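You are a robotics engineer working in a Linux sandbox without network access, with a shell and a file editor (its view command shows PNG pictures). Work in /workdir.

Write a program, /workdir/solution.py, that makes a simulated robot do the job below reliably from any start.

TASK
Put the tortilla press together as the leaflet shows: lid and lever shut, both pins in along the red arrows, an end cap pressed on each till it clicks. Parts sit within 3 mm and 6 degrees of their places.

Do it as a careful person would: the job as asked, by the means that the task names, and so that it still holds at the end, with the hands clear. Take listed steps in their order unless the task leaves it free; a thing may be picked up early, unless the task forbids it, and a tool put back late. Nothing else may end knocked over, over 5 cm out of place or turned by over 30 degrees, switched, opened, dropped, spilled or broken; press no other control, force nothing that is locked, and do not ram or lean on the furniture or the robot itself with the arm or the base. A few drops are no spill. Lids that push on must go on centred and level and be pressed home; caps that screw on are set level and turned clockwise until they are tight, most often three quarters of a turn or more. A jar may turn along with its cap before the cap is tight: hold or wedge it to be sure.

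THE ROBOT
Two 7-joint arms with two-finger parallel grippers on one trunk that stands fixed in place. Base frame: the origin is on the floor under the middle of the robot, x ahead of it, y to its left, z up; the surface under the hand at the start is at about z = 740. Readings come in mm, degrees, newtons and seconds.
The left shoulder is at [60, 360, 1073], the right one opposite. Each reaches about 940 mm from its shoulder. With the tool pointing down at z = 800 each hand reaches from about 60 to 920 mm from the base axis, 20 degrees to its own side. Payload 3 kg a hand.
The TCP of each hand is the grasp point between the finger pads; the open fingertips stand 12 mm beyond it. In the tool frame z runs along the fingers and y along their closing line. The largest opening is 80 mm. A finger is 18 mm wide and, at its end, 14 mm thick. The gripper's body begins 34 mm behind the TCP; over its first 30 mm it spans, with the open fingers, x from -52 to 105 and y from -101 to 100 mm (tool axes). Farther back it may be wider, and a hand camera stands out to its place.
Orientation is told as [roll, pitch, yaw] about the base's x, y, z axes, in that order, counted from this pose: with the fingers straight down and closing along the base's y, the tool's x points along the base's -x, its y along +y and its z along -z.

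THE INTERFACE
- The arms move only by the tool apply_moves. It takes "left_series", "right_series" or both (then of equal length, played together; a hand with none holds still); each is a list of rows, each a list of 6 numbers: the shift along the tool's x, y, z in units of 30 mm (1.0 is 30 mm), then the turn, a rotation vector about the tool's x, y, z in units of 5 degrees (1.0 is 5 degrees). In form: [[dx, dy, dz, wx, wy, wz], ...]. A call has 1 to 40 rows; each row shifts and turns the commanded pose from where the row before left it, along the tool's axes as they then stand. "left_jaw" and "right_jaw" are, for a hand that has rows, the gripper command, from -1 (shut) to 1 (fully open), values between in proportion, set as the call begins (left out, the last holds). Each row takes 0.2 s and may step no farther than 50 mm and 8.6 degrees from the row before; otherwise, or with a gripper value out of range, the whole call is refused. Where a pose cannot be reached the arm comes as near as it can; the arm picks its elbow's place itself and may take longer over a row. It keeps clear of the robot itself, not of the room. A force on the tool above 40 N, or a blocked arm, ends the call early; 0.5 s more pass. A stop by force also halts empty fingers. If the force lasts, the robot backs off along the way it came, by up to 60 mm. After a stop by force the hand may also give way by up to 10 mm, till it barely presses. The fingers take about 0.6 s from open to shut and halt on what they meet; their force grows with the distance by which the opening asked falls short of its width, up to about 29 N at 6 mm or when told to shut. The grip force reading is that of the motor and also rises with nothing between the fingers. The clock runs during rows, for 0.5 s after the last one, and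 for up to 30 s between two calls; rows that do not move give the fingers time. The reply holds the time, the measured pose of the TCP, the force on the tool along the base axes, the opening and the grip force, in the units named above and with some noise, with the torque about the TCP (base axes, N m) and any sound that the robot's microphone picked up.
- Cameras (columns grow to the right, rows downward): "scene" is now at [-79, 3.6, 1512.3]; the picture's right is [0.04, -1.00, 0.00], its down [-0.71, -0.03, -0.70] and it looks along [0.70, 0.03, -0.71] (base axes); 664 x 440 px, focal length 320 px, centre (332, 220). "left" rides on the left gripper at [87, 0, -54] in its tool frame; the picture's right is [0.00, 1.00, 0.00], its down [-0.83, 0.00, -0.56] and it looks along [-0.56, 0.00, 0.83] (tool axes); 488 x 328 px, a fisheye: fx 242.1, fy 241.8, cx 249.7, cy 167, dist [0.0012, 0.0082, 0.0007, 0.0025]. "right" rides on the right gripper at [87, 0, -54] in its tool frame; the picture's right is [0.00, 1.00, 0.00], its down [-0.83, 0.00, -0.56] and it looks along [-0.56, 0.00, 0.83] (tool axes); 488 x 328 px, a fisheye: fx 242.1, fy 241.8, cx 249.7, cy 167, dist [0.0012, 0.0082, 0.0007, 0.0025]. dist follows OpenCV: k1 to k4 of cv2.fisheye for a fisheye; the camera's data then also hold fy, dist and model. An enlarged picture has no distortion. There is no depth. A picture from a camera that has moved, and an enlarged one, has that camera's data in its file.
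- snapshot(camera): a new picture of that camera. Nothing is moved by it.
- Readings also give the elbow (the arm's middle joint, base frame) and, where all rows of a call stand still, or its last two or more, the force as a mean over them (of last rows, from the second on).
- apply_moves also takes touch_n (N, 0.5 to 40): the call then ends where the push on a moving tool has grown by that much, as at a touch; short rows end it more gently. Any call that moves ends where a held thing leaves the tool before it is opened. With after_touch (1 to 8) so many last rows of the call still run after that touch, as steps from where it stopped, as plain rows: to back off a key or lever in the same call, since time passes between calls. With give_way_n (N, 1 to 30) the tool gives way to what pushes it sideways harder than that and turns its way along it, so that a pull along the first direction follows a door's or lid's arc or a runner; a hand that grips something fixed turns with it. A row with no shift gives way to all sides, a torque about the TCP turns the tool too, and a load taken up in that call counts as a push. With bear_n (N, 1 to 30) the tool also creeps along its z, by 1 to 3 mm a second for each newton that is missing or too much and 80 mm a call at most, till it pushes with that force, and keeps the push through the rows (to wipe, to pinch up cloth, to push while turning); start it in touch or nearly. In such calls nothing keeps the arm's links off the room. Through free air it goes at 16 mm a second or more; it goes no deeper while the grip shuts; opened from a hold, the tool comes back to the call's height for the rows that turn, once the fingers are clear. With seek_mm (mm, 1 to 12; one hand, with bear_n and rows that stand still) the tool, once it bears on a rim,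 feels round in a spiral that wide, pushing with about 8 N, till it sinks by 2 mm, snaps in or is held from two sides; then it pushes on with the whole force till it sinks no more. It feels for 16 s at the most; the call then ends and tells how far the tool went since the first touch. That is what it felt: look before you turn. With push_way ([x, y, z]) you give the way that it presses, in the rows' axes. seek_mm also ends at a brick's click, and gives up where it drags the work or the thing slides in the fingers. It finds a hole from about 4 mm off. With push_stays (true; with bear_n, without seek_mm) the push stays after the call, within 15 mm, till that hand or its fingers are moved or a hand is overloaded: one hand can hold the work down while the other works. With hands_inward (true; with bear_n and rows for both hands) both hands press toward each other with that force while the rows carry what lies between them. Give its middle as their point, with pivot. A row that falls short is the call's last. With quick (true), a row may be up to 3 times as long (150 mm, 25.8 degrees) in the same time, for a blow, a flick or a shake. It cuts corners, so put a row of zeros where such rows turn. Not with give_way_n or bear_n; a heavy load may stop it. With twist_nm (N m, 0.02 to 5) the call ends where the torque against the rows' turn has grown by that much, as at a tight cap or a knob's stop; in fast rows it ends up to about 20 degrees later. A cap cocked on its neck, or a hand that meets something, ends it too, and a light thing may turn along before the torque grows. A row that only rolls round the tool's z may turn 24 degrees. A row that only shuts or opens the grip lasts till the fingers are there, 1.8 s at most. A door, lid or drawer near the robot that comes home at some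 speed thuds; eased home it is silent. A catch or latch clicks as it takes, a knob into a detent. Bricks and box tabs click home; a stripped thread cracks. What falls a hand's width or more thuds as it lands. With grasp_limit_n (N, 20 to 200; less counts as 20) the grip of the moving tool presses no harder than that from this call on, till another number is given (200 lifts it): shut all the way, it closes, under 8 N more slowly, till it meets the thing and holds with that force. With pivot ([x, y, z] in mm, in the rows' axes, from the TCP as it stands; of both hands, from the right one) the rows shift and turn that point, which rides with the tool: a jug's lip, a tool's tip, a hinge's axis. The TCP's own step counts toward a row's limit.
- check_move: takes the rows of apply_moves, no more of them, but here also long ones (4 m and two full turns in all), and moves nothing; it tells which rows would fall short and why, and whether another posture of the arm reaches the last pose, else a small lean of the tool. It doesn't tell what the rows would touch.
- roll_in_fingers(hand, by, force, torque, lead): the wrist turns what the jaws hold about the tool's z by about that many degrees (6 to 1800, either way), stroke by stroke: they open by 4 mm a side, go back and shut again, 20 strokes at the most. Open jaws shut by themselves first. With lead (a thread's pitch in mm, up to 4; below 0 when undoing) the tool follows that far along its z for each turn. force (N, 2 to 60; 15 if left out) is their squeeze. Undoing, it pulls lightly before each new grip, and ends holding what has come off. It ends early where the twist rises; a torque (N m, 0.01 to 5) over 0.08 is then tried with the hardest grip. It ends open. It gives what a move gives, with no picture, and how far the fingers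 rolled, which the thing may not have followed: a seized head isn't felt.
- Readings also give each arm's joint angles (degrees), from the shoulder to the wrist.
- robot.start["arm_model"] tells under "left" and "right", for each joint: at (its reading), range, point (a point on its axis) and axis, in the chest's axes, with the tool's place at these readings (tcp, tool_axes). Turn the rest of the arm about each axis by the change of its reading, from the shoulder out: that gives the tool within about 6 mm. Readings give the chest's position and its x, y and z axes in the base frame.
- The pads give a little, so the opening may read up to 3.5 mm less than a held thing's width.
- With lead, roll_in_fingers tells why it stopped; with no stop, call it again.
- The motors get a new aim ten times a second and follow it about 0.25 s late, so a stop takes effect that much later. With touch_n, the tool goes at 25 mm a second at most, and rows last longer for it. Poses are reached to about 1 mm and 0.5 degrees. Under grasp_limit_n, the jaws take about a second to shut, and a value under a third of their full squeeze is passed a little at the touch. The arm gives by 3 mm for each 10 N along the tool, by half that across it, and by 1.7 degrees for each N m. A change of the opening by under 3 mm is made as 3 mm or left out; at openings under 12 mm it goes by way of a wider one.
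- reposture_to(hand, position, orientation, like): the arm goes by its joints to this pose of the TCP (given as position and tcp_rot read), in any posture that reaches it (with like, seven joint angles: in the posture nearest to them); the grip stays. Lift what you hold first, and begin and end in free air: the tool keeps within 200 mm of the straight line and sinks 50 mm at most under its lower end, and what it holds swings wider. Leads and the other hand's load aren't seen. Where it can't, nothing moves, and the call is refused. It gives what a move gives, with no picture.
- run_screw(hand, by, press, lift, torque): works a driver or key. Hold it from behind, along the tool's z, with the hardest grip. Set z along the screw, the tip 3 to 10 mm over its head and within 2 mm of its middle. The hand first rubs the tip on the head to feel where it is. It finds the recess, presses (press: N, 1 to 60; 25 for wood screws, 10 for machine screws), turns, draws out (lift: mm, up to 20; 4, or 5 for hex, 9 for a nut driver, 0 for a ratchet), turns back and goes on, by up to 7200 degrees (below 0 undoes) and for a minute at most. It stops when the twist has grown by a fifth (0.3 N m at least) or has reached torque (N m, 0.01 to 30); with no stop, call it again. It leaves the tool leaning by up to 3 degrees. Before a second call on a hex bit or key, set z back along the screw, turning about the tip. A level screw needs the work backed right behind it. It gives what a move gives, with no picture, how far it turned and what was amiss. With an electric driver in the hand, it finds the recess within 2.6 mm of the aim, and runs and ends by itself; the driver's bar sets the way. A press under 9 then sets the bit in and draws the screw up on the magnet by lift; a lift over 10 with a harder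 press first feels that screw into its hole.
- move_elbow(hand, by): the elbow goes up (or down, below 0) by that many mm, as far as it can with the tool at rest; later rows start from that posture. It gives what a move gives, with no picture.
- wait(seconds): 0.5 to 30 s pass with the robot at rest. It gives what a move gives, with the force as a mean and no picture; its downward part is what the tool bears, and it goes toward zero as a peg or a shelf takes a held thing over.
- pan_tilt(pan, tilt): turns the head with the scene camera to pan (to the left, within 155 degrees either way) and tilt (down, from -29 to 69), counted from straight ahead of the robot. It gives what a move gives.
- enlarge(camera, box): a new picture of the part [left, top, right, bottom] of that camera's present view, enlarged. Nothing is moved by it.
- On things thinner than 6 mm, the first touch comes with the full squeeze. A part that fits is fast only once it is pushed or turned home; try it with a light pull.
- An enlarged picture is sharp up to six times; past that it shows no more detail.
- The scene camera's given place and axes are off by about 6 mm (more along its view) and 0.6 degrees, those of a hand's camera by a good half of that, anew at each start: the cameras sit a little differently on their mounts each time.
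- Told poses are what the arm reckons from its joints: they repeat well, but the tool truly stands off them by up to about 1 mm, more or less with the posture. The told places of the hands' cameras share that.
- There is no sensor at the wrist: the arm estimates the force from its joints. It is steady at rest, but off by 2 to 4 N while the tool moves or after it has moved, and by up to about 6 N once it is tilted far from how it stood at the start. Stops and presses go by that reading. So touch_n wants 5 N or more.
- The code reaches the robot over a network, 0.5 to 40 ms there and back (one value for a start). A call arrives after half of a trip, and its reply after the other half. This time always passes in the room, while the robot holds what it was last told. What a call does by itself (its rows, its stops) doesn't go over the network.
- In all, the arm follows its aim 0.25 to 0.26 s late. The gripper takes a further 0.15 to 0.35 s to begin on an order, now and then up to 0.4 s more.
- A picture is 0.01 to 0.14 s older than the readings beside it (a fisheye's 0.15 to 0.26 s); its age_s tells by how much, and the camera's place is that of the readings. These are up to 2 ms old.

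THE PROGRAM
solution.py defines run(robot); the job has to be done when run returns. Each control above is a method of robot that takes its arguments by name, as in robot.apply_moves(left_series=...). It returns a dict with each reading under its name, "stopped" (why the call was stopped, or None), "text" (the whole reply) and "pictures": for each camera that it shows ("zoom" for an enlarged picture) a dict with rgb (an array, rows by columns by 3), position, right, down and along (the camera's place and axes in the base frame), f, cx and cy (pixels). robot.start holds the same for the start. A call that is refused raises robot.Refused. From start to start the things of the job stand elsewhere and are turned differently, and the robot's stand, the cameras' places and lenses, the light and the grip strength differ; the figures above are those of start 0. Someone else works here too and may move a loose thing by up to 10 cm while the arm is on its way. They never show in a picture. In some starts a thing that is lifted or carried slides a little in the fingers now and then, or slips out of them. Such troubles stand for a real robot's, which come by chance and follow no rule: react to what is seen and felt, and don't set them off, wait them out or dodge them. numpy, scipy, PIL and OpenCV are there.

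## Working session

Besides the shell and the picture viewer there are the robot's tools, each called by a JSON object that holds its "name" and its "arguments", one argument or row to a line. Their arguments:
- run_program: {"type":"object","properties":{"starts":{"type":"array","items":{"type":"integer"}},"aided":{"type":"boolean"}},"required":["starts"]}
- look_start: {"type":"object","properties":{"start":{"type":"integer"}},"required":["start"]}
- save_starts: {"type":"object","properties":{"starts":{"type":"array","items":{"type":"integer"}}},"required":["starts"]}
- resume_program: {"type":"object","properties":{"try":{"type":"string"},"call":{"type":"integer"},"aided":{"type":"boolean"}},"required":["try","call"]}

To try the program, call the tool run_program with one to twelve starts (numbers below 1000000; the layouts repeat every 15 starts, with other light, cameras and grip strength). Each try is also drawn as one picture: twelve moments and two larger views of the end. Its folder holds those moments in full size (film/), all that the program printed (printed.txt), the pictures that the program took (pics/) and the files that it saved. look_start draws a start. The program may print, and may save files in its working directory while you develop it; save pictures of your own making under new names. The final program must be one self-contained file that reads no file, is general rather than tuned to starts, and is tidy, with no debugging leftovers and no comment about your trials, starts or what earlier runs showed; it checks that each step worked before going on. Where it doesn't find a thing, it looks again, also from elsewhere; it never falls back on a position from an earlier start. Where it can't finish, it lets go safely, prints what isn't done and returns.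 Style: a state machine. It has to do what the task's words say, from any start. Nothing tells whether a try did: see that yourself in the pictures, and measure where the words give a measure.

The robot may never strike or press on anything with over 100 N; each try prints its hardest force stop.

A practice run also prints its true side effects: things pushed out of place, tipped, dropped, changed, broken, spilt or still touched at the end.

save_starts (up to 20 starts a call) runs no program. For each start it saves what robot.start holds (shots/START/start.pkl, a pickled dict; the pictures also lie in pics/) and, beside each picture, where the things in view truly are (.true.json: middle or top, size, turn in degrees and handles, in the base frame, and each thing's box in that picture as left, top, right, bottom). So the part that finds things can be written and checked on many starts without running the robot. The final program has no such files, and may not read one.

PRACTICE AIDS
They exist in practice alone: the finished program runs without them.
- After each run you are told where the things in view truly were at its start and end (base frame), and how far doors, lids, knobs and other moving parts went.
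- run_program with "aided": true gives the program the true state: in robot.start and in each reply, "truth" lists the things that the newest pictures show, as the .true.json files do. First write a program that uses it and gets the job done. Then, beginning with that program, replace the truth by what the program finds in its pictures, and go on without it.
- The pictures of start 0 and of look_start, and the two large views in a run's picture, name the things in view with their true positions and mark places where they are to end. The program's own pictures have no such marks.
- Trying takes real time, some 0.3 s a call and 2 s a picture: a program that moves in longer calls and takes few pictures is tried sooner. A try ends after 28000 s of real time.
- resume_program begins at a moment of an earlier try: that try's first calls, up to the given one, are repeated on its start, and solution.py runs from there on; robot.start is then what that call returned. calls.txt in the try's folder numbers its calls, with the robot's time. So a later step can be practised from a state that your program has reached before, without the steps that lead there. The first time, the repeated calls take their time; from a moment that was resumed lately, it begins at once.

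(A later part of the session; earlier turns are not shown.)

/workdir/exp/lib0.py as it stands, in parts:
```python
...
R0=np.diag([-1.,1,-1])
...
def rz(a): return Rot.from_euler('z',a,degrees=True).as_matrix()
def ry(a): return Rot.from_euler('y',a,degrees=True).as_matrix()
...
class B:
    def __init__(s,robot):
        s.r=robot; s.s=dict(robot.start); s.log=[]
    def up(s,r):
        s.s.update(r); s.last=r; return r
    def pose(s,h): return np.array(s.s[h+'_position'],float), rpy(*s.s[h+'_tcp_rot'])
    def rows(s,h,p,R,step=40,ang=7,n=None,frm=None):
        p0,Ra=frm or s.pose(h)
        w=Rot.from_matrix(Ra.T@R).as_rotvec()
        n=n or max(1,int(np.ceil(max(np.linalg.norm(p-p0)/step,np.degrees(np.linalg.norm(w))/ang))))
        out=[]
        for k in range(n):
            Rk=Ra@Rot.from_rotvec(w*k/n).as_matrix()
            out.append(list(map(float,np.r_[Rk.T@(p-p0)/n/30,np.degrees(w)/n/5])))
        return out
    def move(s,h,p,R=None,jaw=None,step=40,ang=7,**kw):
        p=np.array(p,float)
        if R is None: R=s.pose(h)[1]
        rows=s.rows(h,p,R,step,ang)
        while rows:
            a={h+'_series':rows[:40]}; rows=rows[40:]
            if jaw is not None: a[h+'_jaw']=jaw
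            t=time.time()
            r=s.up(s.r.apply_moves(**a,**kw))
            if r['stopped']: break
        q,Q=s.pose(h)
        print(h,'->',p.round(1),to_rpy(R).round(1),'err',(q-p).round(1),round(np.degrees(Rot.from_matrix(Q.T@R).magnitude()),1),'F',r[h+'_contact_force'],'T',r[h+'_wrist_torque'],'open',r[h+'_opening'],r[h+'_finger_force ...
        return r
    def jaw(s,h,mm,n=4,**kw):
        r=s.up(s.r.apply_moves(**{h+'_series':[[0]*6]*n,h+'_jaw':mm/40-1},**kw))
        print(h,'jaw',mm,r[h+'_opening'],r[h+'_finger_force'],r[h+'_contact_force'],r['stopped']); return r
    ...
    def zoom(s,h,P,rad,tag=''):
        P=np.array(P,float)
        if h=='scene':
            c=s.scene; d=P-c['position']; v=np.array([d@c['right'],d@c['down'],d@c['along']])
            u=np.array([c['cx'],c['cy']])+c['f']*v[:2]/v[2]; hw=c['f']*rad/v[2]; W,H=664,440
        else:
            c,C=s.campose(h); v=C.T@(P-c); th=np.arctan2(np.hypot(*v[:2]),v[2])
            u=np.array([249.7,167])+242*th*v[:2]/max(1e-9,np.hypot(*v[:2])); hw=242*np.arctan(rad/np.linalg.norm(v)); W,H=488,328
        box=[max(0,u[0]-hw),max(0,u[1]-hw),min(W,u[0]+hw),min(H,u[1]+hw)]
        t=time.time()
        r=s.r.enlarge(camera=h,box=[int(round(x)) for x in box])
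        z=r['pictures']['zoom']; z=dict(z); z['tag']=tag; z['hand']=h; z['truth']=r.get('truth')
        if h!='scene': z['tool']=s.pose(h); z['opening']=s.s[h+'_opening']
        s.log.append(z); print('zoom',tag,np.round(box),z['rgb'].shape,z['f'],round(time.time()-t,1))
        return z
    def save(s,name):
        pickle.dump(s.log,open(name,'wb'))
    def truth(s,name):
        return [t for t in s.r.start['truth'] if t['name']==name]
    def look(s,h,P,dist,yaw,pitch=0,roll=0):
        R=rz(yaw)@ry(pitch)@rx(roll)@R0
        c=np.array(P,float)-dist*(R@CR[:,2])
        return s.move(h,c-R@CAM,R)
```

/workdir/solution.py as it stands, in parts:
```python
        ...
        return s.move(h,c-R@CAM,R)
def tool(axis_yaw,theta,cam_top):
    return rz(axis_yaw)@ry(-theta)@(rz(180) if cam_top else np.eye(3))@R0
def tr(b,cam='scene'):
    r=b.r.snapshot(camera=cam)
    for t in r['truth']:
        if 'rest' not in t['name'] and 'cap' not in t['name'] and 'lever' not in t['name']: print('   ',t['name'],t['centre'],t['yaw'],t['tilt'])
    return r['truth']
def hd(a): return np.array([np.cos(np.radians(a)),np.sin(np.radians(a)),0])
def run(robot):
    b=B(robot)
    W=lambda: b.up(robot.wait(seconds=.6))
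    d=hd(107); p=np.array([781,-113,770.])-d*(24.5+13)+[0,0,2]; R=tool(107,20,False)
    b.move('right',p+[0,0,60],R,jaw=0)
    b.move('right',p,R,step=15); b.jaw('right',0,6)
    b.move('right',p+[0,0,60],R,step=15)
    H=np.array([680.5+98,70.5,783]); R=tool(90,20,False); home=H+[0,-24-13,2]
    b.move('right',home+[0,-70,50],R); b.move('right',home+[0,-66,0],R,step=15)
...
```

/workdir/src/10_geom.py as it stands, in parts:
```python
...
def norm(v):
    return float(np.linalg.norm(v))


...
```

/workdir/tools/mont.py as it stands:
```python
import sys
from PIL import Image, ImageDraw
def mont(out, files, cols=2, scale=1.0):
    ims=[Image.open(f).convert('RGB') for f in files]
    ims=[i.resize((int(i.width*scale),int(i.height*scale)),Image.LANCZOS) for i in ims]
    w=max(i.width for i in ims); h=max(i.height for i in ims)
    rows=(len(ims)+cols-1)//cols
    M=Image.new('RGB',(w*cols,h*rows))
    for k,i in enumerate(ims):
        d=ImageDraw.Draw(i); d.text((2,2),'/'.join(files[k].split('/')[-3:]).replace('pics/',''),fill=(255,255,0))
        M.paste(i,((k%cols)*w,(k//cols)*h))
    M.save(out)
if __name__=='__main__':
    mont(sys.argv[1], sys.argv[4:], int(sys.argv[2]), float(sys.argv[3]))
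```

{"name": "resume_program", "arguments": {
  "try": "runs/005_start0",
  "call": 28,
  "aided": true
}}

```text
start 0: the program ran to its end; ended at 70 s after 23 calls; force stops 0; side effects: press pin0 is still touched; picture: runs/007_start0/film.png
truly, at the start (base frame, mm): press base middle [773.0, 83.0, 776.0], turned -74.0 degrees; press lid middle [771.0, 356.0, 753.0], turned -139.0 degrees; press lever middle [582.0, -324.0, 756.0], turned -156.0 degrees; hinge pin middle [781.0, -113.0, 770.0], turned 17.0 degrees; hinge pin middle [847.0, -92.0, 770.0], turned 17.0 degrees; end cap middle [574.0, 327.0, 769.0], turned 169.0 degrees; end cap middle [563.0, 269.0, 769.0], turned 169.0 degrees; cap rest middle [569.0, 298.0, 751.0], turned -101.0 degrees; lever rest middle [667.0, -282.0, 751.0], turned -123.0 degrees; pin rest middle [814.0, -105.0, 755.0], turned -73.0 degrees
truly, at the end (base frame, mm): press base middle [681.0, 79.0, 776.0], turned -84.0 degrees; press lid middle [696.0, 79.0, 781.0], turned -83.0 degrees; press lever middle [582.0, -324.0, 756.0], turned -156.0 degrees; hinge pin middle [778.0, 34.0, 790.0], turned -51.0 degrees; hinge pin middle [848.0, -91.0, 770.0], turned 18.0 degrees; end cap middle [574.0, 327.0, 769.0], turned 169.0 degrees; end cap middle [563.0, 269.0, 769.0], turned 169.0 degrees; pin rest middle [815.0, -104.0, 755.0], turned -72.0 degrees; cap rest middle [569.0, 298.0, 751.0], turned -101.0 degrees; leaflet middle [1076.0, -39.0, 873.0], turned -86.0 degrees; lever rest middle [667.0, -282.0, 751.0], turned -123.0 degrees
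 [0.0, 0.9, 0.5] None
right -> [ 792.  -148.9  832. ] [  0. -20. 107.] err [-0.3 -0.1  0.3] 0.2 F [0.5, 0.3, -1.7] T [0.04, -0.23, -0.09] open 17.0 28.4 stop None J [-0.5, 59.4, 19.8, 65.4, 3.3, 59.0, -98.7] t 2.6 []
right -> [778.5 -36.5 835. ] [  0. -20.  90.] err [0.2 0.3 0. ] 0.3 F [0.8, 1.2, -1.5] T [-0.06, -0.16, 0.05] open 16.8 29.5 stop None J [9.8, 59.3, 17.5, 66.5, 5.2, 49.3, -74.9] t 2.2 []
right -> [778.5 -32.5 785. ] [  0. -20.  90.] err [ 0.5 -0.6 -0.5] 0.2 F [0.2, 0.3, 0.2] T [-0.04, -0.12, -0.09] open 16.8 29.0 stop None J [10.7, 65.1, 17.2, 63.5, 4.7, 46.2, -75.8] t 1.7 []
left jaw 80 79.8 0.1 [0.6, 1.3, -0.7] None
left -> [634.7  97.6 906.1] [ -0. -30. -25.] err [0.3 0.1 0.1] 0.1 F [1.5, 1.3, 0.8] T [-0.1, 0.05, -0.35] open 79.8 0.1 stop None J [22.8, 21.6, 1.5, 129.2, -1.4, -0.7, 0.5] t 7.6 []
zoom side [190. 116. 295. 221.] (488, 488, 3) 1082.8 1.3
    press base [680.0, 71.0, 776.0] -90.0 0
    press lid [695.0, 70.0, 781.0] -90.0 0
    hinge pin [778.0, 5.0, 786.0] -26.0 86
    hinge pin [848.0, -91.0, 770.0] 18.0 90
    leaflet [1076.0, -39.0, 873.0] -86.0 0
right -> [778.5 -24.5 785. ] [  0. -20.  90.] err [ 1.1 -2.4 -0.6] 0.4 F [1.3, -4.6, -0.6] T [0.0, -0.08, -0.04] open 16.8 29.6 stop None J [11.4, 66.2, 17.1, 61.2, 4.5, 47.8, -75.3] t 4.0 []
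zoom side [197. 113. 304. 220.] (488, 488, 3) 1066.5 0.9
    press base [680.0, 72.0, 776.0] -90.0 0
    press lid [695.0, 71.0, 781.0] -89.0 0
    hinge pin [779.0, 12.0, 786.0] -26.0 86
    hinge pin [848.0, -91.0, 770.0] 18.0 90
    leaflet [1076.0, -39.0, 873.0] -86.0 0
right -> [778.5 -16.5 785. ] [  0. -20.  90.] err [-0.4 -0.5  0.2] 0.4 F [2.3, -5.3, -0.5] T [0.07, -0.08, -0.19] open 16.8 28.9 stop None J [12.0, 66.5, 17.3, 61.0, 4.6, 47.0, -74.7] t 4.0 []
zoom side [197. 113. 304. 220.] (488, 488, 3) 1066.5 0.9
    press base [681.0, 76.0, 776.0] -86.0 0
    press lid [695.0, 76.0, 781.0] -86.0 0
    hinge pin [778.0, 21.0, 788.0] -37.0 84
    hinge pin [848.0, -91.0, 770.0] 18.0 90
    leaflet [1076.0, -39.0, 873.0] -86.0 0
right -> [778.5  -6.5 785. ] [  0. -20.  90.] err [-0.6  2.1  0.9] 0.3 F [0.4, -1.8, 0.4] T [0.09, -0.23, -0.05] open 16.8 28.9 stop None J [13.4, 67.8, 17.0, 58.3, 4.1, 48.1, -73.7] t 2.6 []
zoom side [197. 113. 303. 220.] (488, 488, 3) 1066.5 0.9
    press base [681.0, 79.0, 776.0] -84.0 0
    press lid [696.0, 79.0, 781.0] -83.0 0
    hinge pin [778.0, 34.0, 790.0] -51.0 80
    hinge pin [848.0, -91.0, 770.0] 18.0 90
    leaflet [1076.0, -39.0, 873.0] -86.0 0
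```

```bash
cd /workdir; D=$(ls -d runs/*|tail -1); python3 tools/mont.py v/a.png 4 0.9 $D/pics/*zoom.png
```

```text
(no output)
```

View /workdir/v/a.png

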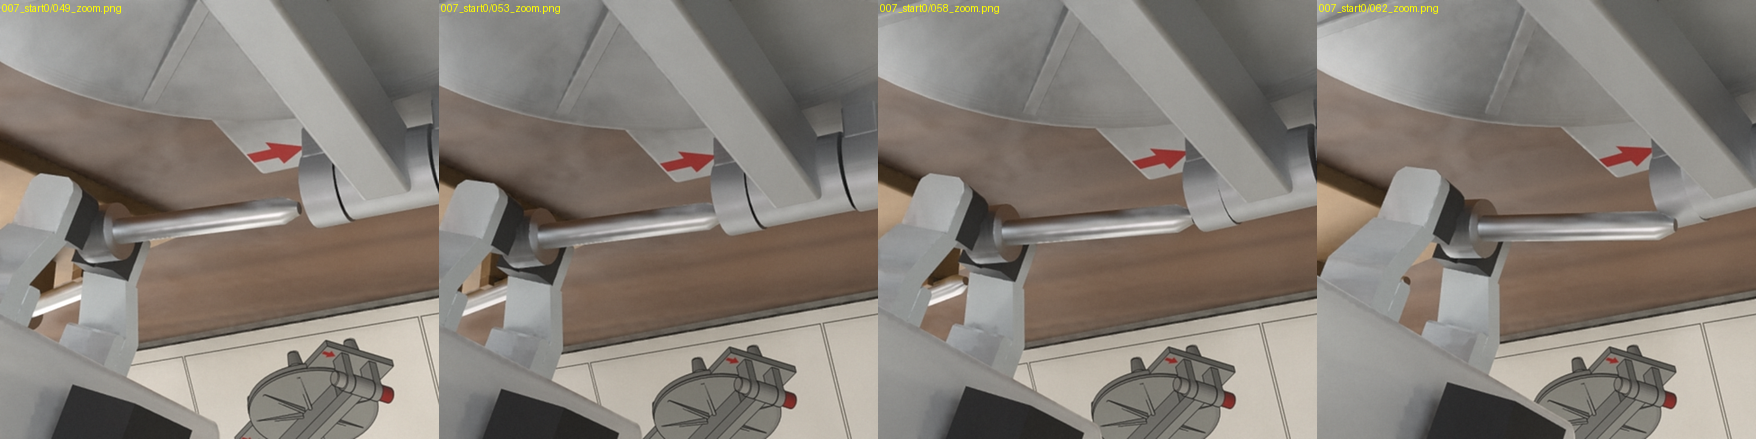

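```bash
cd /workdir
python3 - <<'EOF'
s=open('exp/lib0.py').read()
s=s.replace("s.r=robot; s.s=dict(robot.start); s.log=[]","s.r=robot; s.s=dict(robot.start); s.log=[]; s.cmd={h:s.pose(h) for h in ('left','right')}")
s=s.replace("p0,Ra=frm or s.pose(h)","p0,Ra=frm or s.cmd[h]").replace("if R is None: R=s.pose(h)[1]","if R is None: R=s.cmd[h][1]")
s=s.replace("        q,Q=s.pose(h)\n","        q,Q=s.pose(h); s.cmd[h]=(q,Q) if r['stopped'] or np.linalg.norm(q-p)>12 else (p,R)\n")
s=s.replace(",'J',r[h+'_joint angles'],'t',round(time.time()-t,1),list(r['pictures']))",",{k:v for k,v in r.items() if not k.startswith(('left_','right_','chest','head','text','truth','pictures','left joints','right joints','stop','clock'))} or '')")
s=s.replace("; print('zoom',tag,np.round(box),z['rgb'].shape,z['f'],round(time.time()-t,1))","")
s+='''
def tool(axis_yaw,theta,cam_top):
    return rz(axis_yaw)@ry(-theta)@(rz(180) if cam_top else np.eye(3))@R0
def tr(b,cam='scene',skip=('rest','lever','leaf')):
    r=b.r.snapshot(camera=cam)
    print('   ',[(t['name'][-4:],t['centre'],t['yaw'],t['tilt']) for t in r['truth'] if not any(k in t['name'] for k in skip)])
    return r['truth']
def hd(a): return np.array([np.cos(np.radians(a)),np.sin(np.radians(a)),0])
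def both(b,dl,dr,n=2):
    a={}
    for h,d in (('left',dl),('right',dr)):
        p,R=b.cmd[h]; a[h+'_series']=b.rows(h,p+d,R,n=n)+[[0]*6]*2; b.cmd[h]=(p+d,R)
    r=b.up(b.r.apply_moves(**a))
    print('both',r['left_position'],r['left_contact_force'],r['right_position'],r['right_contact_force'],r['left_opening'],r['stopped'],{k:v for k,v in r.items() if not k.startswith(('left_','right_','chest','head','text','truth','pictures','left joints','right joints','stop','clock'))})
    return r
'''
open('exp/lib0.py','w').write(s)
EOF
cat > exp/e6.py <<'EOF'
def run(robot):
    b=B(robot)
    W=lambda: b.up(robot.wait(seconds=.6))
    d=hd(107); p=np.array([781,-113,770.])-d*(24.5+6)+[0,0,3]; R=tool(107,0,False)
    b.move('right',p+[0,0,60],R,jaw=0)
    b.move('right',p,R,step=15); b.jaw('right',0,6)
    b.move('right',p+[0,0,60],R,step=15); W();  b.zoom('right',p+[0,0,60]+d*25,40,'pinheld')
    H=np.array([680.5+98,70.5,783]); R=tool(90,0,False); home=H+[0,-24-6,3]
    b.move('right',home+[0,-70,50],R); b.move('right',home+[0,-68,0],R,step=15); W(); b.zoom('right',H+[0,-50,0],40,'pinhole'); tr(b)
    for y in (-56,-46,-30,-15):
        b.move('right',home+[0,y,0],R,step=3)
    tr(b); b.jaw('right',35); b.move('right',home+[0,-45,10],R)
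    R=tool(90,25,False); back=H+[0,-36-13.3,3]
    b.move('right',back+[0,-25,0],R,jaw=-1)
    for y in (-10,-3,0):
        b.move('right',back+[0,y,0],R,step=3)
    tr(b)
    d=hd(-101); p=np.array([574,327,769.])-d*7.5+[0,0,10]; R=tool(-101,35,True)
    b.move('left',p+[0,0,50],R,jaw=-.2)
    b.move('left',p,R,step=15); b.jaw('left',0,6)
    b.move('left',p+[0,0,60],R,step=15); W(); b.zoom('left',p+[0,0,55],24,'capheld'); tr(b)
    R=tool(-90,35,True); hc=H+[0,24+15.5,10]
    b.move('left',hc+[0,20,50],R); b.move('left',hc+[0,18,0],R,step=15); W(); b.zoom('left',H+[0,15,0],45,'caphole')
    b.move('left',hc+[0,7,0],R,step=2)
    for k in range(9):
        r=both(b,np.array([0,-1.5,0]),np.array([0,1.5 if abs(b.s['left_contact_force'][1])>4 else 0,0]))
        if 'click' in r['text'] or r['stopped']: break
    W(); b.zoom('left',H+[0,10,0],45,'capon'); tr(b)
    b.save('e6.pkl')
EOF
cat exp/lib0.py exp/e6.py > solution.py
```

```text
(no output)
```

{"name": "resume_program", "arguments": {
  "try": "runs/005_start0",
  "call": 28,
  "aided": true
}}

```text
start 0: the program ran to its end; ended at 95 s after 47 calls; force stops 0; side effects: press base is still touched; press pin0 is still touched; press cap0 is still touched; picture: runs/008_start0/film.png
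truly, at the start (base frame, mm): press base middle [773.0, 83.0, 776.0], turned -74.0 degrees; press lid middle [771.0, 356.0, 753.0], turned -139.0 degrees; press lever middle [582.0, -324.0, 756.0], turned -156.0 degrees; hinge pin middle [781.0, -113.0, 770.0], turned 17.0 degrees; hinge pin middle [847.0, -92.0, 770.0], turned 17.0 degrees; end cap middle [574.0, 327.0, 769.0], turned 169.0 degrees; end cap middle [563.0, 269.0, 769.0], turned 169.0 degrees; cap rest middle [569.0, 298.0, 751.0], turned -101.0 degrees; lever rest middle [667.0, -282.0, 751.0], turned -123.0 degrees; pin rest middle [814.0, -105.0, 755.0], turned -73.0 degrees
truly, at the end (base frame, mm): press base middle [677.0, 79.0, 778.0], turned -86.0 degrees; press lid middle [693.0, 83.0, 782.0], turned -88.0 degrees; press lever middle [582.0, -324.0, 756.0], turned -156.0 degrees; hinge pin middle [777.0, 77.0, 782.0], turned -1.0 degrees; hinge pin middle [848.0, -91.0, 770.0], turned 18.0 degrees; end cap middle [786.0, 113.0, 797.0], turned 86.0 degrees; end cap middle [562.0, 269.0, 769.0], turned 170.0 degrees; pin rest middle [815.0, -104.0, 755.0], turned -72.0 degrees; cap rest middle [568.0, 298.0, 751.0], turned -100.0 degrees; leaflet middle [1076.0, -39.0, 873.0], turned -86.0 degrees; lever rest middle [667.0, -282.0, 751.0], turned -123.0 degrees
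, [677.0, 79.0, 776.0], -83.0, 0), (' lid', [694.0, 83.0, 782.0], -84.0, 0), (' pin', [779.0, 61.0, 782.0], -14.0, 85), (' pin', [848.0, -91.0, 770.0], 18.0, 90), (' cap', [574.0, 327.0, 769.0], 169.0, 90), (' cap', [563.0, 269.0, 769.0], 169.0, 90)]
left -> [575.4 334.4 829. ] [-0. 35. 79.] err [-0.3 -0.3 -0.7] 0.2 F [0.8, -1.1, -0.7] T [0.01, 0.01, -0.25] open 31.8 0.0 stop None 
left -> [575.4 334.4 779. ] [-0. 35. 79.] err [-0.3  0.1 -0.3] 0.3 F [0.8, -0.9, -0.8] T [-0.08, 0.09, -0.32] open 31.8 0.1 stop None 
left jaw 0 17.0 28.7 [-0.8, -1.0, -0.4] None
left -> [575.4 334.4 839. ] [-0. 35. 79.] err [-0.3 -0.6 -0.3] 0.3 F [-0.2, -2.5, -0.8] T [0.01, -0.06, -0.19] open 17.0 29.4 stop None 
    [('base', [677.0, 80.0, 776.0], -83.0, 0), (' lid', [694.0, 84.0, 782.0], -84.0, 0), (' pin', [779.0, 62.0, 782.0], -13.0, 85), (' pin', [848.0, -91.0, 770.0], 18.0, 90), (' cap', [574.0, 328.0, 829.0], 170.0, 90), (' cap', [562.0, 269.0, 769.0], 170.0, 90)]
left -> [778.5 130.  843. ] [ 0. 35. 90.] err [-0.1 -0.9  0.1] 0.3 F [0.1, 0.5, 0.6] T [-0.11, 0.08, -0.35] open 17.0 28.8 stop None 
left -> [778.5 128.  793. ] [ 0. 35. 90.] err [3.5 3.  9.1] 0.6 F [2.3, 3.7, 13.8] T [-0.36, 0.12, -0.3] open 17.2 29.3 stop None 
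left -> [778.5 117.  793. ] [ 0. 35. 90.] err [ 5.  12.8  7.1] 0.7 F [1.2, 18.0, 12.7] T [-0.01, 0.15, -0.33] open 17.0 28.8 stop None 
both [784.2, 128.4, 800.6] [1.9, 19.2, 13.0] [780.1, 19.0, 789.2] [2.4, -9.0, 3.4] 17.0 None {}
both [784.6, 127.7, 801.3] [3.9, 19.3, 13.0] [780.5, 19.5, 789.1] [1.2, -10.8, 3.5] 17.0 None {}
both [785.0, 127.0, 801.7] [4.3, 20.5, 13.8] [780.6, 20.3, 789.2] [1.7, -12.3, 3.1] 17.0 None {}
both [785.4, 124.1, 801.9] [6.0, 18.1, 12.5] [780.7, 21.9, 790.0] [-0.1, -12.9, 5.8] 17.2 None {}
both [785.8, 123.5, 802.2] [5.4, 19.5, 12.8] [780.4, 22.6, 790.2] [0.0, -14.3, 4.8] 17.0 None {}
both [785.9, 123.0, 802.3] [4.2, 20.9, 14.3] [780.4, 27.4, 791.4] [1.2, -9.1, 5.4] 17.0 None {}
both [786.1, 122.4, 802.4] [4.3, 22.5, 14.3] [780.7, 27.8, 791.2] [1.4, -11.4, 6.0] 17.0 None {}
both [786.1, 121.8, 802.6] [5.1, 22.8, 14.2] [781.2, 29.0, 791.2] [2.2, -11.2, 6.2] 17.0 None {}
both [785.6, 117.0, 802.5] [8.2, 17.6, 13.8] [779.5, 35.3, 791.5] [-0.3, -2.6, 7.1] 17.0 None {}
    [('base', [677.0, 79.0, 778.0], -86.0, 2), (' lid', [693.0, 83.0, 782.0], -88.0, 2), (' pin', [777.0, 77.0, 782.0], -1.0, 88), (' pin', [848.0, -91.0, 770.0], 18.0, 90), (' cap', [786.0, 113.0, 797.0], 86.0, 127), (' cap', [562.0, 269.0, 769.0], 170.0, 90)]
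```

```bash
cd /workdir; D=$(ls -d runs/*|tail -1); head -c 5000 $D/printed.txt; python3 tools/mont.py v/a.png 5 0.8 $D/pics/*zoom.png
```

```text
right -> [ 789.9 -142.2  833. ] [  0.   0. 107.] err [ 0.3 -0.   1. ] 0.2 F [-0.5, -0.9, -0.6] T [-0.04, -0.16, -0.04] open 40.0 0.0 stop None 
right -> [ 789.9 -142.2  773. ] [  0.   0. 107.] err [0.5 0.3 0.6] 0.2 F [0.6, 0.5, 0.8] T [-0.06, -0.22, -0.17] open 40.0 0.0 stop None 
right jaw 0 16.8 28.8 [0.9, 0.4, 1.0] None
right -> [ 789.9 -142.2  833. ] [  0.   0. 107.] err [-0.3  0.4  1. ] 0.2 F [-0.6, 0.1, -0.7] T [-0.05, -0.28, 0.03] open 16.8 28.9 stop None 
right -> [778.5 -29.5 836. ] [ 0.  0. 90.] err [-0.3  0.4  0.8] 0.2 F [-0.7, 0.2, -0.4] T [0.06, -0.29, 0.09] open 16.8 29.2 stop None 
right -> [778.5 -27.5 786. ] [ 0.  0. 90.] err [0.  1.  0.4] 0.2 F [0.1, 0.9, 1.5] T [-0.04, -0.34, 0.08] open 16.8 28.8 stop None 
    [('base', [680.0, 71.0, 776.0], -90.0, 0), (' lid', [695.0, 70.0, 781.0], -90.0, 0), (' pin', [778.0, 4.0, 783.0], 0.0, 90), (' pin', [848.0, -91.0, 770.0], 18.0, 90), (' cap', [574.0, 327.0, 769.0], 169.0, 90), (' cap', [563.0, 269.0, 769.0], 169.0, 90)]
right -> [778.5 -15.5 786. ] [ 0.  0. 90.] err [ 0.2 -0.5  0.5] 0.2 F [1.7, -2.0, 0.2] T [0.09, -0.34, -0.08] open 16.8 29.3 stop None 
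right -> [778.5  -5.5 786. ] [ 0.  0. 90.] err [-0.3  0.1  0.6] 0.2 F [2.8, -2.7, 0.3] T [0.12, -0.21, -0.02] open 16.8 29.4 stop None 
right -> [778.5  10.5 786. ] [ 0.  0. 90.] err [-0.9 -9.9  0.8] 0.4 F [5.8, -2.9, -0.4] T [0.16, -0.24, -0.16] open 16.8 29.2 stop None {'right hand out of reach, approached as far as the arm can': 'row 4 (row 4: the arm is stretched; short by 4.0 mm and 0.0 degrees)'}
right -> [778.5  25.5 786. ] [ 0.  0. 90.] err [ -3.1 -19.9   1.2] 0.3 F [6.7, -1.9, -1.0] T [0.02, -0.11, -0.12] open 16.8 29.3 stop None {'right hand out of reach, approached as far as the arm can': 'row 3 (row 3: the arm is stretched; short by 4.0 mm and 0.0 degrees)'}
    [('base', [678.0, 71.0, 776.0], -90.0, 0), (' lid', [693.0, 70.0, 781.0], -90.0, 0), (' pin', [776.0, 36.0, 783.0], 5.0, 91), (' pin', [848.0, -91.0, 770.0], 18.0, 90), (' cap', [574.0, 327.0, 769.0], 169.0, 90), (' cap', [563.0, 269.0, 769.0], 169.0, 90)]
right jaw 35 34.8 0.0 [1.6, -0.7, 0.0] None
right -> [778.5  -4.5 796. ] [ 0.  0. 90.] err [-0.8  0.6 -0.3] 0.4 F [0.6, 1.3, -1.1] T [-0.06, -0.18, 0.02] open 34.8 0.1 stop None 
right -> [778.5  -3.8 786. ] [  0. -25.  90.] err [-0.7  0.4  1.7] 0.4 F [-0.6, -0.3, 4.2] T [-0.27, -0.28, -0.06] open 16.2 29.2 stop None 
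right -> [778.5  11.2 786. ] [  0. -25.  90.] err [ 1.1 -2.3  2.4] 0.1 F [1.4, -6.9, 4.4] T [0.11, -0.25, -0.04] open 16.2 28.8 stop None 
right -> [778.5  18.2 786. ] [  0. -25.  90.] err [ 1.5 -3.1  3. ] 0.2 F [0.9, -8.5, 4.6] T [0.11, -0.38, -0.04] open 16.2 29.4 stop None 
right -> [778.5  21.2 786. ] [  0. -25.  90.] err [ 1.8 -2.4  3.4] 0.3 F [0.9, -9.1, 5.0] T [0.05, -0.27, 0.01] open 16.2 28.7 stop None 
    [('base', [677.0, 79.0, 776.0], -83.0, 0), (' lid', [694.0, 83.0, 782.0], -84.0, 0), (' pin', [779.0, 61.0, 782.0], -14.0, 85), (' pin', [848.0, -91.0, 770.0], 18.0, 90), (' cap', [574.0, 327.0, 769.0], 169.0, 90), (' cap', [563.0, 269.0, 769.0], 169.0, 90)]
left -> [575.4 334.4 829. ] [-0. 35. 79.] err [-0.3 -0.3 -0.7] 0.2 F [0.8, -1.1, -0.7] T [0.01, 0.01, -0.25] open 31.8 0.0 stop None 
left -> [575.4 334.4 779. ] [-0. 35. 79.] err [-0.3  0.1 -0.3] 0.3 F [0.8, -0.9, -0.8] T [-0.08, 0.09, -0.32] open 31.8 0.1 stop None 
left jaw 0 17.0 28.7 [-0.8, -1.0, -0.4] None
left -> [575.4 334.4 839. ] [-0. 35. 79.] err [-0.3 -0.6 -0.3] 0.3 F [-0.2, -2.5, -0.8] T [0.01, -0.06, -0.19] open 17.0 29.4 stop None 
    [('base', [677.0, 80.0, 776.0], -83.0, 0), (' lid', [694.0, 84.0, 782.0], -84.0, 0), (' pin', [779.0, 62.0, 782.0], -13.0, 85), (' pin', [848.0, -91.0, 770.0], 18.0, 90), (' cap', [574.0, 328.0, 829.0], 170.0, 90), (' cap', [562.0, 269.0, 769.0], 170.0, 90)]
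left -> [778.5 130.  843. ] [ 0. 35. 90.] err [-0.1 -0.9  0.1] 0.3 F [0.1, 0.5, 0.6] T [-0.11, 0.08, -0.35] open 17.0 28.8 stop None 
left -> [778.5 128.  793. ] [ 0. 35. 90.] err [3.5 3.  9.1] 0.6 F [2.3, 3.7, 13.8] T [-0.36, 0.12, -0.3] open 17.2 29.3 stop None 
left -> [778.5 117.  793. ] [ 0. 35. 90.] err [ 5.  12.8  7.1] 0.7 F [1.2, 18.0, 12.7] T [-0.01, 0.15, -0.33] open 17.0 28.8 stop None 
both [784.2, 128.4, 800.6] [1.9, 19.2, 13.0] [780.1, 19.0, 789.2] [2.4, -9.0, 3.4] 17.0 None {}
both [784.6, 127.7, 801.3] [3.9, 19.3, 13.0] [780.5, 19.5, 789.1] [1.2, -10.8, 3.5] 17.0 None {}
both [785.0, 127.0, 801.7] [4.3, 20.5, 13.8] [780.6, 20.3, 789.2] [1.7, -12.3, 3.1] 17.0 None {}
both [785.4, 124.1, 801.9] [6.0, 18.1, 12.5] [780.7, 21.9, 790.0] [-0.1, -12.9, 5.8] 17.2 None {}
both [785.8, 123.5, 802.2] [5.4, 19.5, 12.8] [780.4, 22.6, 790.2] [0.0, -14.3, 4.8] 17.0 None {}
both [785.9, 123.0, 802.3] [4.2, 20.9, 14.3] [780.4, 27.4, 791.4] [1.2, -9.1, 5.4] 17.0 None {}
both [786.1, 122.4, 802.4] [4.3, 22.5, 14.3] [780.7, 27.8, 791.2] [1.4, -11.4, 6.0] 17.0 None {}
both [786.1, 121.8, 802.6] [5.1, 22.8, 14.2] [781.2, 29.0, 791.2] [2.2, -11.2, 6.2] 17.0 None {}
both [785.6, 117.0, 802.5] [8.2, 17.6, 
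```

View /workdir/v/a.png

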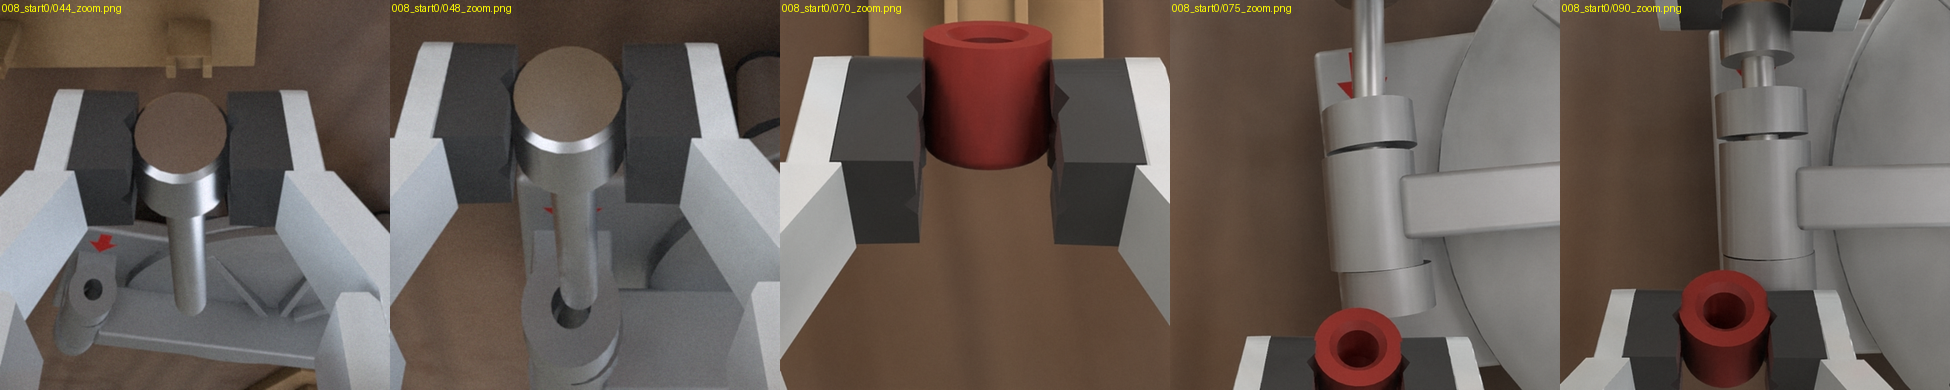

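```bash
cd /workdir
cat > exp/e7.py <<'EOF'
def run(robot):
    import builtins
    b=B(robot); b.scene=robot.start['pictures']['scene']
    out=builtins.print; builtins.print=lambda *a,**k:None
    W=lambda: b.up(robot.wait(seconds=.6))
    b.move('left',[480,520,1050],R0); b.move('right',[480,-500,1050],R0); W()
    c=b.scene
    for y in (-290,80,450):
        d=np.array([740,y,760])-c['position']; v=np.array([d@c['right'],d@c['down'],d@c['along']])
        u=np.array([c['cx'],c['cy']])+c['f']*v[:2]/v[2]; hw=c['f']*320/v[2]; hh=hw*440/664
        r=robot.enlarge(camera='scene',box=[u[0]-hw,u[1]-hh,u[0]+hw,u[1]+hh])
        z=dict(r['pictures']['zoom']); z.update(tag='survey',hand='scene',truth=r['truth']); b.log.append(z)
    base=np.array(b.truth('press base')[0]['centre'])
    for h,s in (('left',1),('right',-1)):
        p,R=b.pose(h)
        b.zoom(h,p+R@[0,44,3],20,'pad'); b.zoom(h,p+R@[0,-44,3],20,'pad')
        b.jaw(h,30); W(); b.zoom(h,p+R@[0,0,3],34,'pad'); b.jaw(h,80)
        for dist,yaw,pitch in ((400,-10*s,0),(270,-30*s,-5),(300,-70*s,0)):
            b.look(h,base,dist,yaw,pitch); W(); b.zoom(h,base,130,'base')
        if h=='left': b.move(h,[480,520*s,1050],R0)
    builtins.print=out
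    pickle.dump(dict(log=b.log,start={k:v for k,v in robot.start.items() if k!='pictures'}),open('e7.pkl','wb'))
EOF
cat exp/lib0.py exp/e7.py > solution.py
```

```text
(no output)
```

{"name": "run_program", "arguments": {
  "starts": [0,1,2,3,4,5,6,7],
  "aided": true
}}

```text
start 0: the program ran to its end; ended at 42 s after 37 calls; force stops 0; side effects: none; picture: runs/009_start0/film.png
truly, at the start (base frame, mm): press base middle [773.0, 83.0, 776.0], turned -74.0 degrees; press lid middle [771.0, 356.0, 753.0], turned -139.0 degrees; press lever middle [582.0, -324.0, 756.0], turned -156.0 degrees; hinge pin middle [781.0, -113.0, 770.0], turned 17.0 degrees; hinge pin middle [847.0, -92.0, 770.0], turned 17.0 degrees; end cap middle [574.0, 327.0, 769.0], turned 169.0 degrees; end cap middle [563.0, 269.0, 769.0], turned 169.0 degrees; cap rest middle [569.0, 298.0, 751.0], turned -101.0 degrees; lever rest middle [667.0, -282.0, 751.0], turned -123.0 degrees; pin rest middle [814.0, -105.0, 755.0], turned -73.0 degrees
truly, at the end (base frame, mm): press base middle [773.0, 83.0, 776.0], turned -74.0 degrees; press lid middle [771.0, 356.0, 753.0], turned -139.0 degrees; press lever middle [582.0, -324.0, 756.0], turned -156.0 degrees; hinge pin middle [781.0, -113.0, 770.0], turned 17.0 degrees; hinge pin middle [847.0, -92.0, 770.0], turned 17.0 degrees; end cap middle [574.0, 327.0, 769.0], turned 169.0 degrees; end cap middle [563.0, 269.0, 769.0], turned 169.0 degrees; pin rest middle [814.0, -105.0, 755.0], turned -73.0 degrees; leaflet middle [1076.0, -39.0, 873.0], turned -86.0 degrees; lever rest middle [667.0, -282.0, 751.0], turned -123.0 degrees; cap rest middle [569.0, 298.0, 751.0], turned -101.0 degrees

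start 1: the program ran to its end; ended at 39 s after 37 calls; force stops 0; side effects: none; picture: runs/009_start1/film.png
truly, at the start (base frame, mm): press base middle [695.0, 24.0, 776.0], turned 93.0 degrees; press lid middle [830.0, 322.0, 753.0], turned 38.0 degrees; press lever middle [839.0, -282.0, 762.0], turned 115.0 degrees; hinge pin middle [740.0, -150.0, 770.0], turned -3.0 degrees; hinge pin middle [809.0, -154.0, 770.0], turned -3.0 degrees; end cap middle [649.0, 369.0, 769.0], turned 159.0 degrees; end cap middle [627.0, 313.0, 769.0], turned 159.0 degrees; lever rest middle [743.0, -269.0, 751.0], turned -98.0 degrees; cap rest middle [639.0, 341.0, 751.0], turned -111.0 degrees; pin rest middle [774.0, -155.0, 755.0], turned -93.0 degrees
truly, at the end (base frame, mm): press base middle [695.0, 24.0, 776.0], turned 93.0 degrees; press lid middle [830.0, 322.0, 753.0], turned 38.0 degrees; press lever middle [839.0, -282.0, 762.0], turned 115.0 degrees; hinge pin middle [740.0, -150.0, 770.0], turned -3.0 degrees; hinge pin middle [809.0, -154.0, 770.0], turned -3.0 degrees; end cap middle [649.0, 369.0, 769.0], turned 159.0 degrees; end cap middle [627.0, 313.0, 769.0], turned 159.0 degrees; pin rest middle [774.0, -155.0, 755.0], turned -93.0 degrees; lever rest middle [743.0, -269.0, 751.0], turned -98.0 degrees; cap rest middle [639.0, 341.0, 751.0], turned -111.0 degrees

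start 2: the program ran to its end; ended at 39 s after 37 calls; force stops 0; side effects: none; picture: runs/009_start2/film.png
truly, at the start (base frame, mm): press base middle [727.0, 147.0, 776.0], turned 0.0 degrees; press lid middle [764.0, 426.0, 753.0], turned 88.0 degrees; press lever middle [678.0, -259.0, 760.0], turned 104.0 degrees; hinge pin middle [610.0, -33.0, 770.0], turned -2.0 degrees; hinge pin middle [680.0, -35.0, 770.0], turned -2.0 degrees; end cap middle [596.0, 389.0, 769.0], turned 164.0 degrees; end cap middle [579.0, 332.0, 769.0], turned 164.0 degrees; cap rest middle [588.0, 360.0, 751.0], turned -106.0 degrees; lever rest middle [663.0, -199.0, 751.0], turned -109.0 degrees; pin rest middle [644.0, -36.0, 755.0], turned -92.0 degrees
truly, at the end (base frame, mm): press base middle [727.0, 147.0, 776.0], turned 0.0 degrees; press lid middle [764.0, 426.0, 753.0], turned 88.0 degrees; press lever middle [678.0, -259.0, 760.0], turned 104.0 degrees; hinge pin middle [610.0, -33.0, 770.0], turned -2.0 degrees; hinge pin middle [680.0, -35.0, 770.0], turned -2.0 degrees; end cap middle [596.0, 389.0, 769.0], turned 164.0 degrees; end cap middle [579.0, 332.0, 769.0], turned 164.0 degrees; pin rest middle [644.0, -36.0, 755.0], turned -92.0 degrees; lever rest middle [663.0, -199.0, 751.0], turned -109.0 degrees; cap rest middle [588.0, 360.0, 751.0], turned -106.0 degrees; leaflet middle [1028.0, 213.0, 873.0], turned -93.0 degrees

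start 3: the program ran to its end; ended at 38 s after 37 calls; force stops 0; side effects: none; picture: runs/009_start3/film.png
truly, at the start (base frame, mm): press base middle [784.0, 143.0, 776.0], turned -97.0 degrees; press lid middle [809.0, 424.0, 753.0], turned 158.0 degrees; press lever middle [801.0, -329.0, 755.0], turned -37.0 degrees; hinge pin middle [720.0, -69.0, 770.0], turned 2.0 degrees; hinge pin middle [790.0, -66.0, 770.0], turned 2.0 degrees; end cap middle [570.0, 331.0, 769.0], turned 173.0 degrees; end cap middle [562.0, 272.0, 769.0], turned 173.0 degrees; cap rest middle [567.0, 301.0, 751.0], turned -97.0 degrees; pin rest middle [754.0, -70.0, 755.0], turned -88.0 degrees; lever rest middle [830.0, -312.0, 751.0], turned -113.0 degrees
truly, at the end (base frame, mm): press base middle [784.0, 143.0, 776.0], turned -97.0 degrees; press lid middle [809.0, 424.0, 753.0], turned 158.0 degrees; press lever middle [801.0, -329.0, 755.0], turned -37.0 degrees; hinge pin middle [720.0, -69.0, 770.0], turned 2.0 degrees; hinge pin middle [790.0, -66.0, 770.0], turned 2.0 degrees; end cap middle [570.0, 331.0, 769.0], turned 173.0 degrees; end cap middle [562.0, 272.0, 769.0], turned 173.0 degrees; pin rest middle [754.0, -70.0, 755.0], turned -88.0 degrees; leaflet middle [1068.0, 34.0, 873.0], turned -90.0 degrees; cap rest middle [567.0, 301.0, 751.0], turned -97.0 degrees

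start 4: the program ran to its end; ended at 39 s after 37 calls; force stops 0; side effects: none; picture: runs/009_start4/film.png
truly, at the start (base frame, mm): press base middle [741.0, 70.0, 776.0], turned -94.0 degrees; press lid middle [734.0, 292.0, 753.0], turned -175.0 degrees; press lever middle [654.0, -312.0, 756.0], turned -117.0 degrees; hinge pin middle [701.0, -109.0, 770.0], turned -17.0 degrees; hinge pin middle [768.0, -129.0, 770.0], turned -17.0 degrees; end cap middle [569.0, 359.0, 769.0], turned -173.0 degrees; end cap middle [577.0, 299.0, 769.0], turned -173.0 degrees; cap rest middle [574.0, 329.0, 751.0], turned -82.0 degrees; lever rest middle [710.0, -238.0, 751.0], turned -87.0 degrees; pin rest middle [733.0, -121.0, 755.0], turned -107.0 degrees
truly, at the end (base frame, mm): press base middle [741.0, 70.0, 776.0], turned -94.0 degrees; press lid middle [734.0, 292.0, 753.0], turned -175.0 degrees; press lever middle [654.0, -312.0, 756.0], turned -117.0 degrees; hinge pin middle [701.0, -109.0, 770.0], turned -17.0 degrees; hinge pin middle [768.0, -129.0, 770.0], turned -17.0 degrees; end cap middle [569.0, 359.0, 769.0], turned -173.0 degrees; end cap middle [577.0, 299.0, 769.0], turned -173.0 degrees; pin rest middle [733.0, -121.0, 755.0], turned -107.0 degrees; lever rest middle [710.0, -238.0, 751.0], turned -87.0 degrees; cap rest middle [574.0, 329.0, 751.0], turned -82.0 degrees; leaflet middle [1084.0, 71.0, 873.0], turned -92.0 degrees

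start 5: the program ran to its end; ended at 40 s after 37 calls; force stops 0; side effects: none; picture: runs/009_start5/film.png
truly, at the start (base frame, mm): press base middle [697.0, 47.0, 776.0], turned 86.0 degrees; press lid middle [787.0, 282.0, 753.0], turned 50.0 degrees; press lever middle [830.0, -179.0, 758.0], turned 9.0 degrees; hinge pin middle [653.0, -136.0, 770.0], turned 19.0 degrees; hinge pin middle [720.0, -114.0, 770.0], turned 19.0 degrees; end cap middle [580.0, 319.0, 769.0], turned -179.0 degrees; end cap middle [581.0, 259.0, 769.0], turned -179.0 degrees; cap rest middle [581.0, 289.0, 751.0], turned -89.0 degrees; pin rest middle [687.0, -128.0, 755.0], turned -71.0 degrees; lever rest middle [757.0, -310.0, 751.0], turned -72.0 degrees
truly, at the end (base frame, mm): press base middle [697.0, 47.0, 776.0], turned 86.0 degrees; press lid middle [787.0, 282.0, 753.0], turned 50.0 degrees; press lever middle [830.0, -179.0, 758.0], turned 9.0 degrees; hinge pin middle [653.0, -136.0, 770.0], turned 19.0 degrees; hinge pin middle [720.0, -114.0, 770.0], turned 19.0 degrees; end cap middle [580.0, 319.0, 769.0], turned -179.0 degrees; end cap middle [581.0, 259.0, 769.0], turned -179.0 degrees; pin rest middle [687.0, -128.0, 755.0], turned -71.0 degrees; lever rest middle [757.0, -310.0, 751.0], turned -72.0 degrees; cap rest middle [581.0, 289.0, 751.0], turned -89.0 degrees; leaflet middle [1055.0, 135.0, 873.0], turned -98.0 degrees

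start 6: the program ran to its end; ended at 41 s after 37 calls; force stops 0; side effects: none; picture: runs/009_start6/film.png
truly, at the start (base frame, mm): press base middle [808.0, 80.0, 776.0], turned -44.0 degrees; press lid middle [881.0, 397.0, 753.0], turned 71.0 degrees; press lever middle [795.0, -360.0, 756.0], turned -55.0 degrees; hinge pin middle [740.0, -129.0, 770.0], turned 6.0 degrees; hinge pin middle [810.0, -122.0, 770.0], turned 6.0 degrees; end cap middle [685.0, 375.0, 769.0], turned 163.0 degrees; end cap middle [668.0, 317.0, 769.0], turned 163.0 degrees; cap rest middle [677.0, 346.0, 751.0], turned -107.0 degrees; pin rest middle [775.0, -128.0, 755.0], turned -84.0 degrees; lever rest middle [827.0, -270.0, 751.0], turned -105.0 degrees
truly, at the end (base frame, mm): press base middle [808.0, 80.0, 776.0], turned -44.0 degrees; press lid middle [881.0, 397.0, 753.0], turned 71.0 degrees; press lever middle [795.0, -360.0, 756.0], turned -55.0 degrees; hinge pin middle [740.0, -129.0, 770.0], turned 6.0 degrees; hinge pin middle [810.0, -122.0, 770.0], turned 6.0 degrees; end cap middle [685.0, 375.0, 769.0], turned 163.0 degrees; end cap middle [668.0, 317.0, 769.0], turned 163.0 degrees; pin rest middle [775.0, -128.0, 755.0], turned -84.0 degrees; lever rest middle [827.0, -270.0, 751.0], turned -105.0 degrees; cap rest middle [677.0, 346.0, 751.0], turned -107.0 degrees; leaflet middle [1160.0, 34.0, 873.0], turned -91.0 degrees

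start 7: the program ran to its end; ended at 38 s after 37 calls; force stops 0; side effects: none; picture: runs/009_start7/film.png
truly, at the start (base frame, mm): press base middle [691.0, 65.0, 776.0], turned 90.0 degrees; press lid middle [787.0, 381.0, 753.0], turned -63.0 degrees; press lever middle [570.0, -357.0, 756.0], turned 26.0 degrees; hinge pin middle [660.0, -152.0, 770.0], turned 27.0 degrees; hinge pin middle [722.0, -119.0, 770.0], turned 27.0 degrees; end cap middle [610.0, 379.0, 769.0], turned 178.0 degrees; end cap middle [608.0, 319.0, 769.0], turned 178.0 degrees; cap rest middle [610.0, 349.0, 751.0], turned -92.0 degrees; lever rest middle [661.0, -312.0, 751.0], turned -112.0 degrees; pin rest middle [691.0, -138.0, 755.0], turned -62.0 degrees
truly, at the end (base frame, mm): press base middle [691.0, 65.0, 776.0], turned 90.0 degrees; press lid middle [787.0, 381.0, 753.0], turned -63.0 degrees; press lever middle [570.0, -357.0, 756.0], turned 26.0 degrees; hinge pin middle [660.0, -152.0, 770.0], turned 27.0 degrees; hinge pin middle [722.0, -119.0, 770.0], turned 27.0 degrees; end cap middle [610.0, 379.0, 769.0], turned 178.0 degrees; end cap middle [608.0, 319.0, 769.0], turned 178.0 degrees; pin rest middle [691.0, -138.0, 755.0], turned -62.0 degrees; leaflet middle [957.0, -40.0, 873.0], turned -90.0 degrees; cap rest middle [610.0, 349.0, 751.0], turned -92.0 degrees; lever rest middle [661.0, -312.0, 751.0], turned -112.0 degrees
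```

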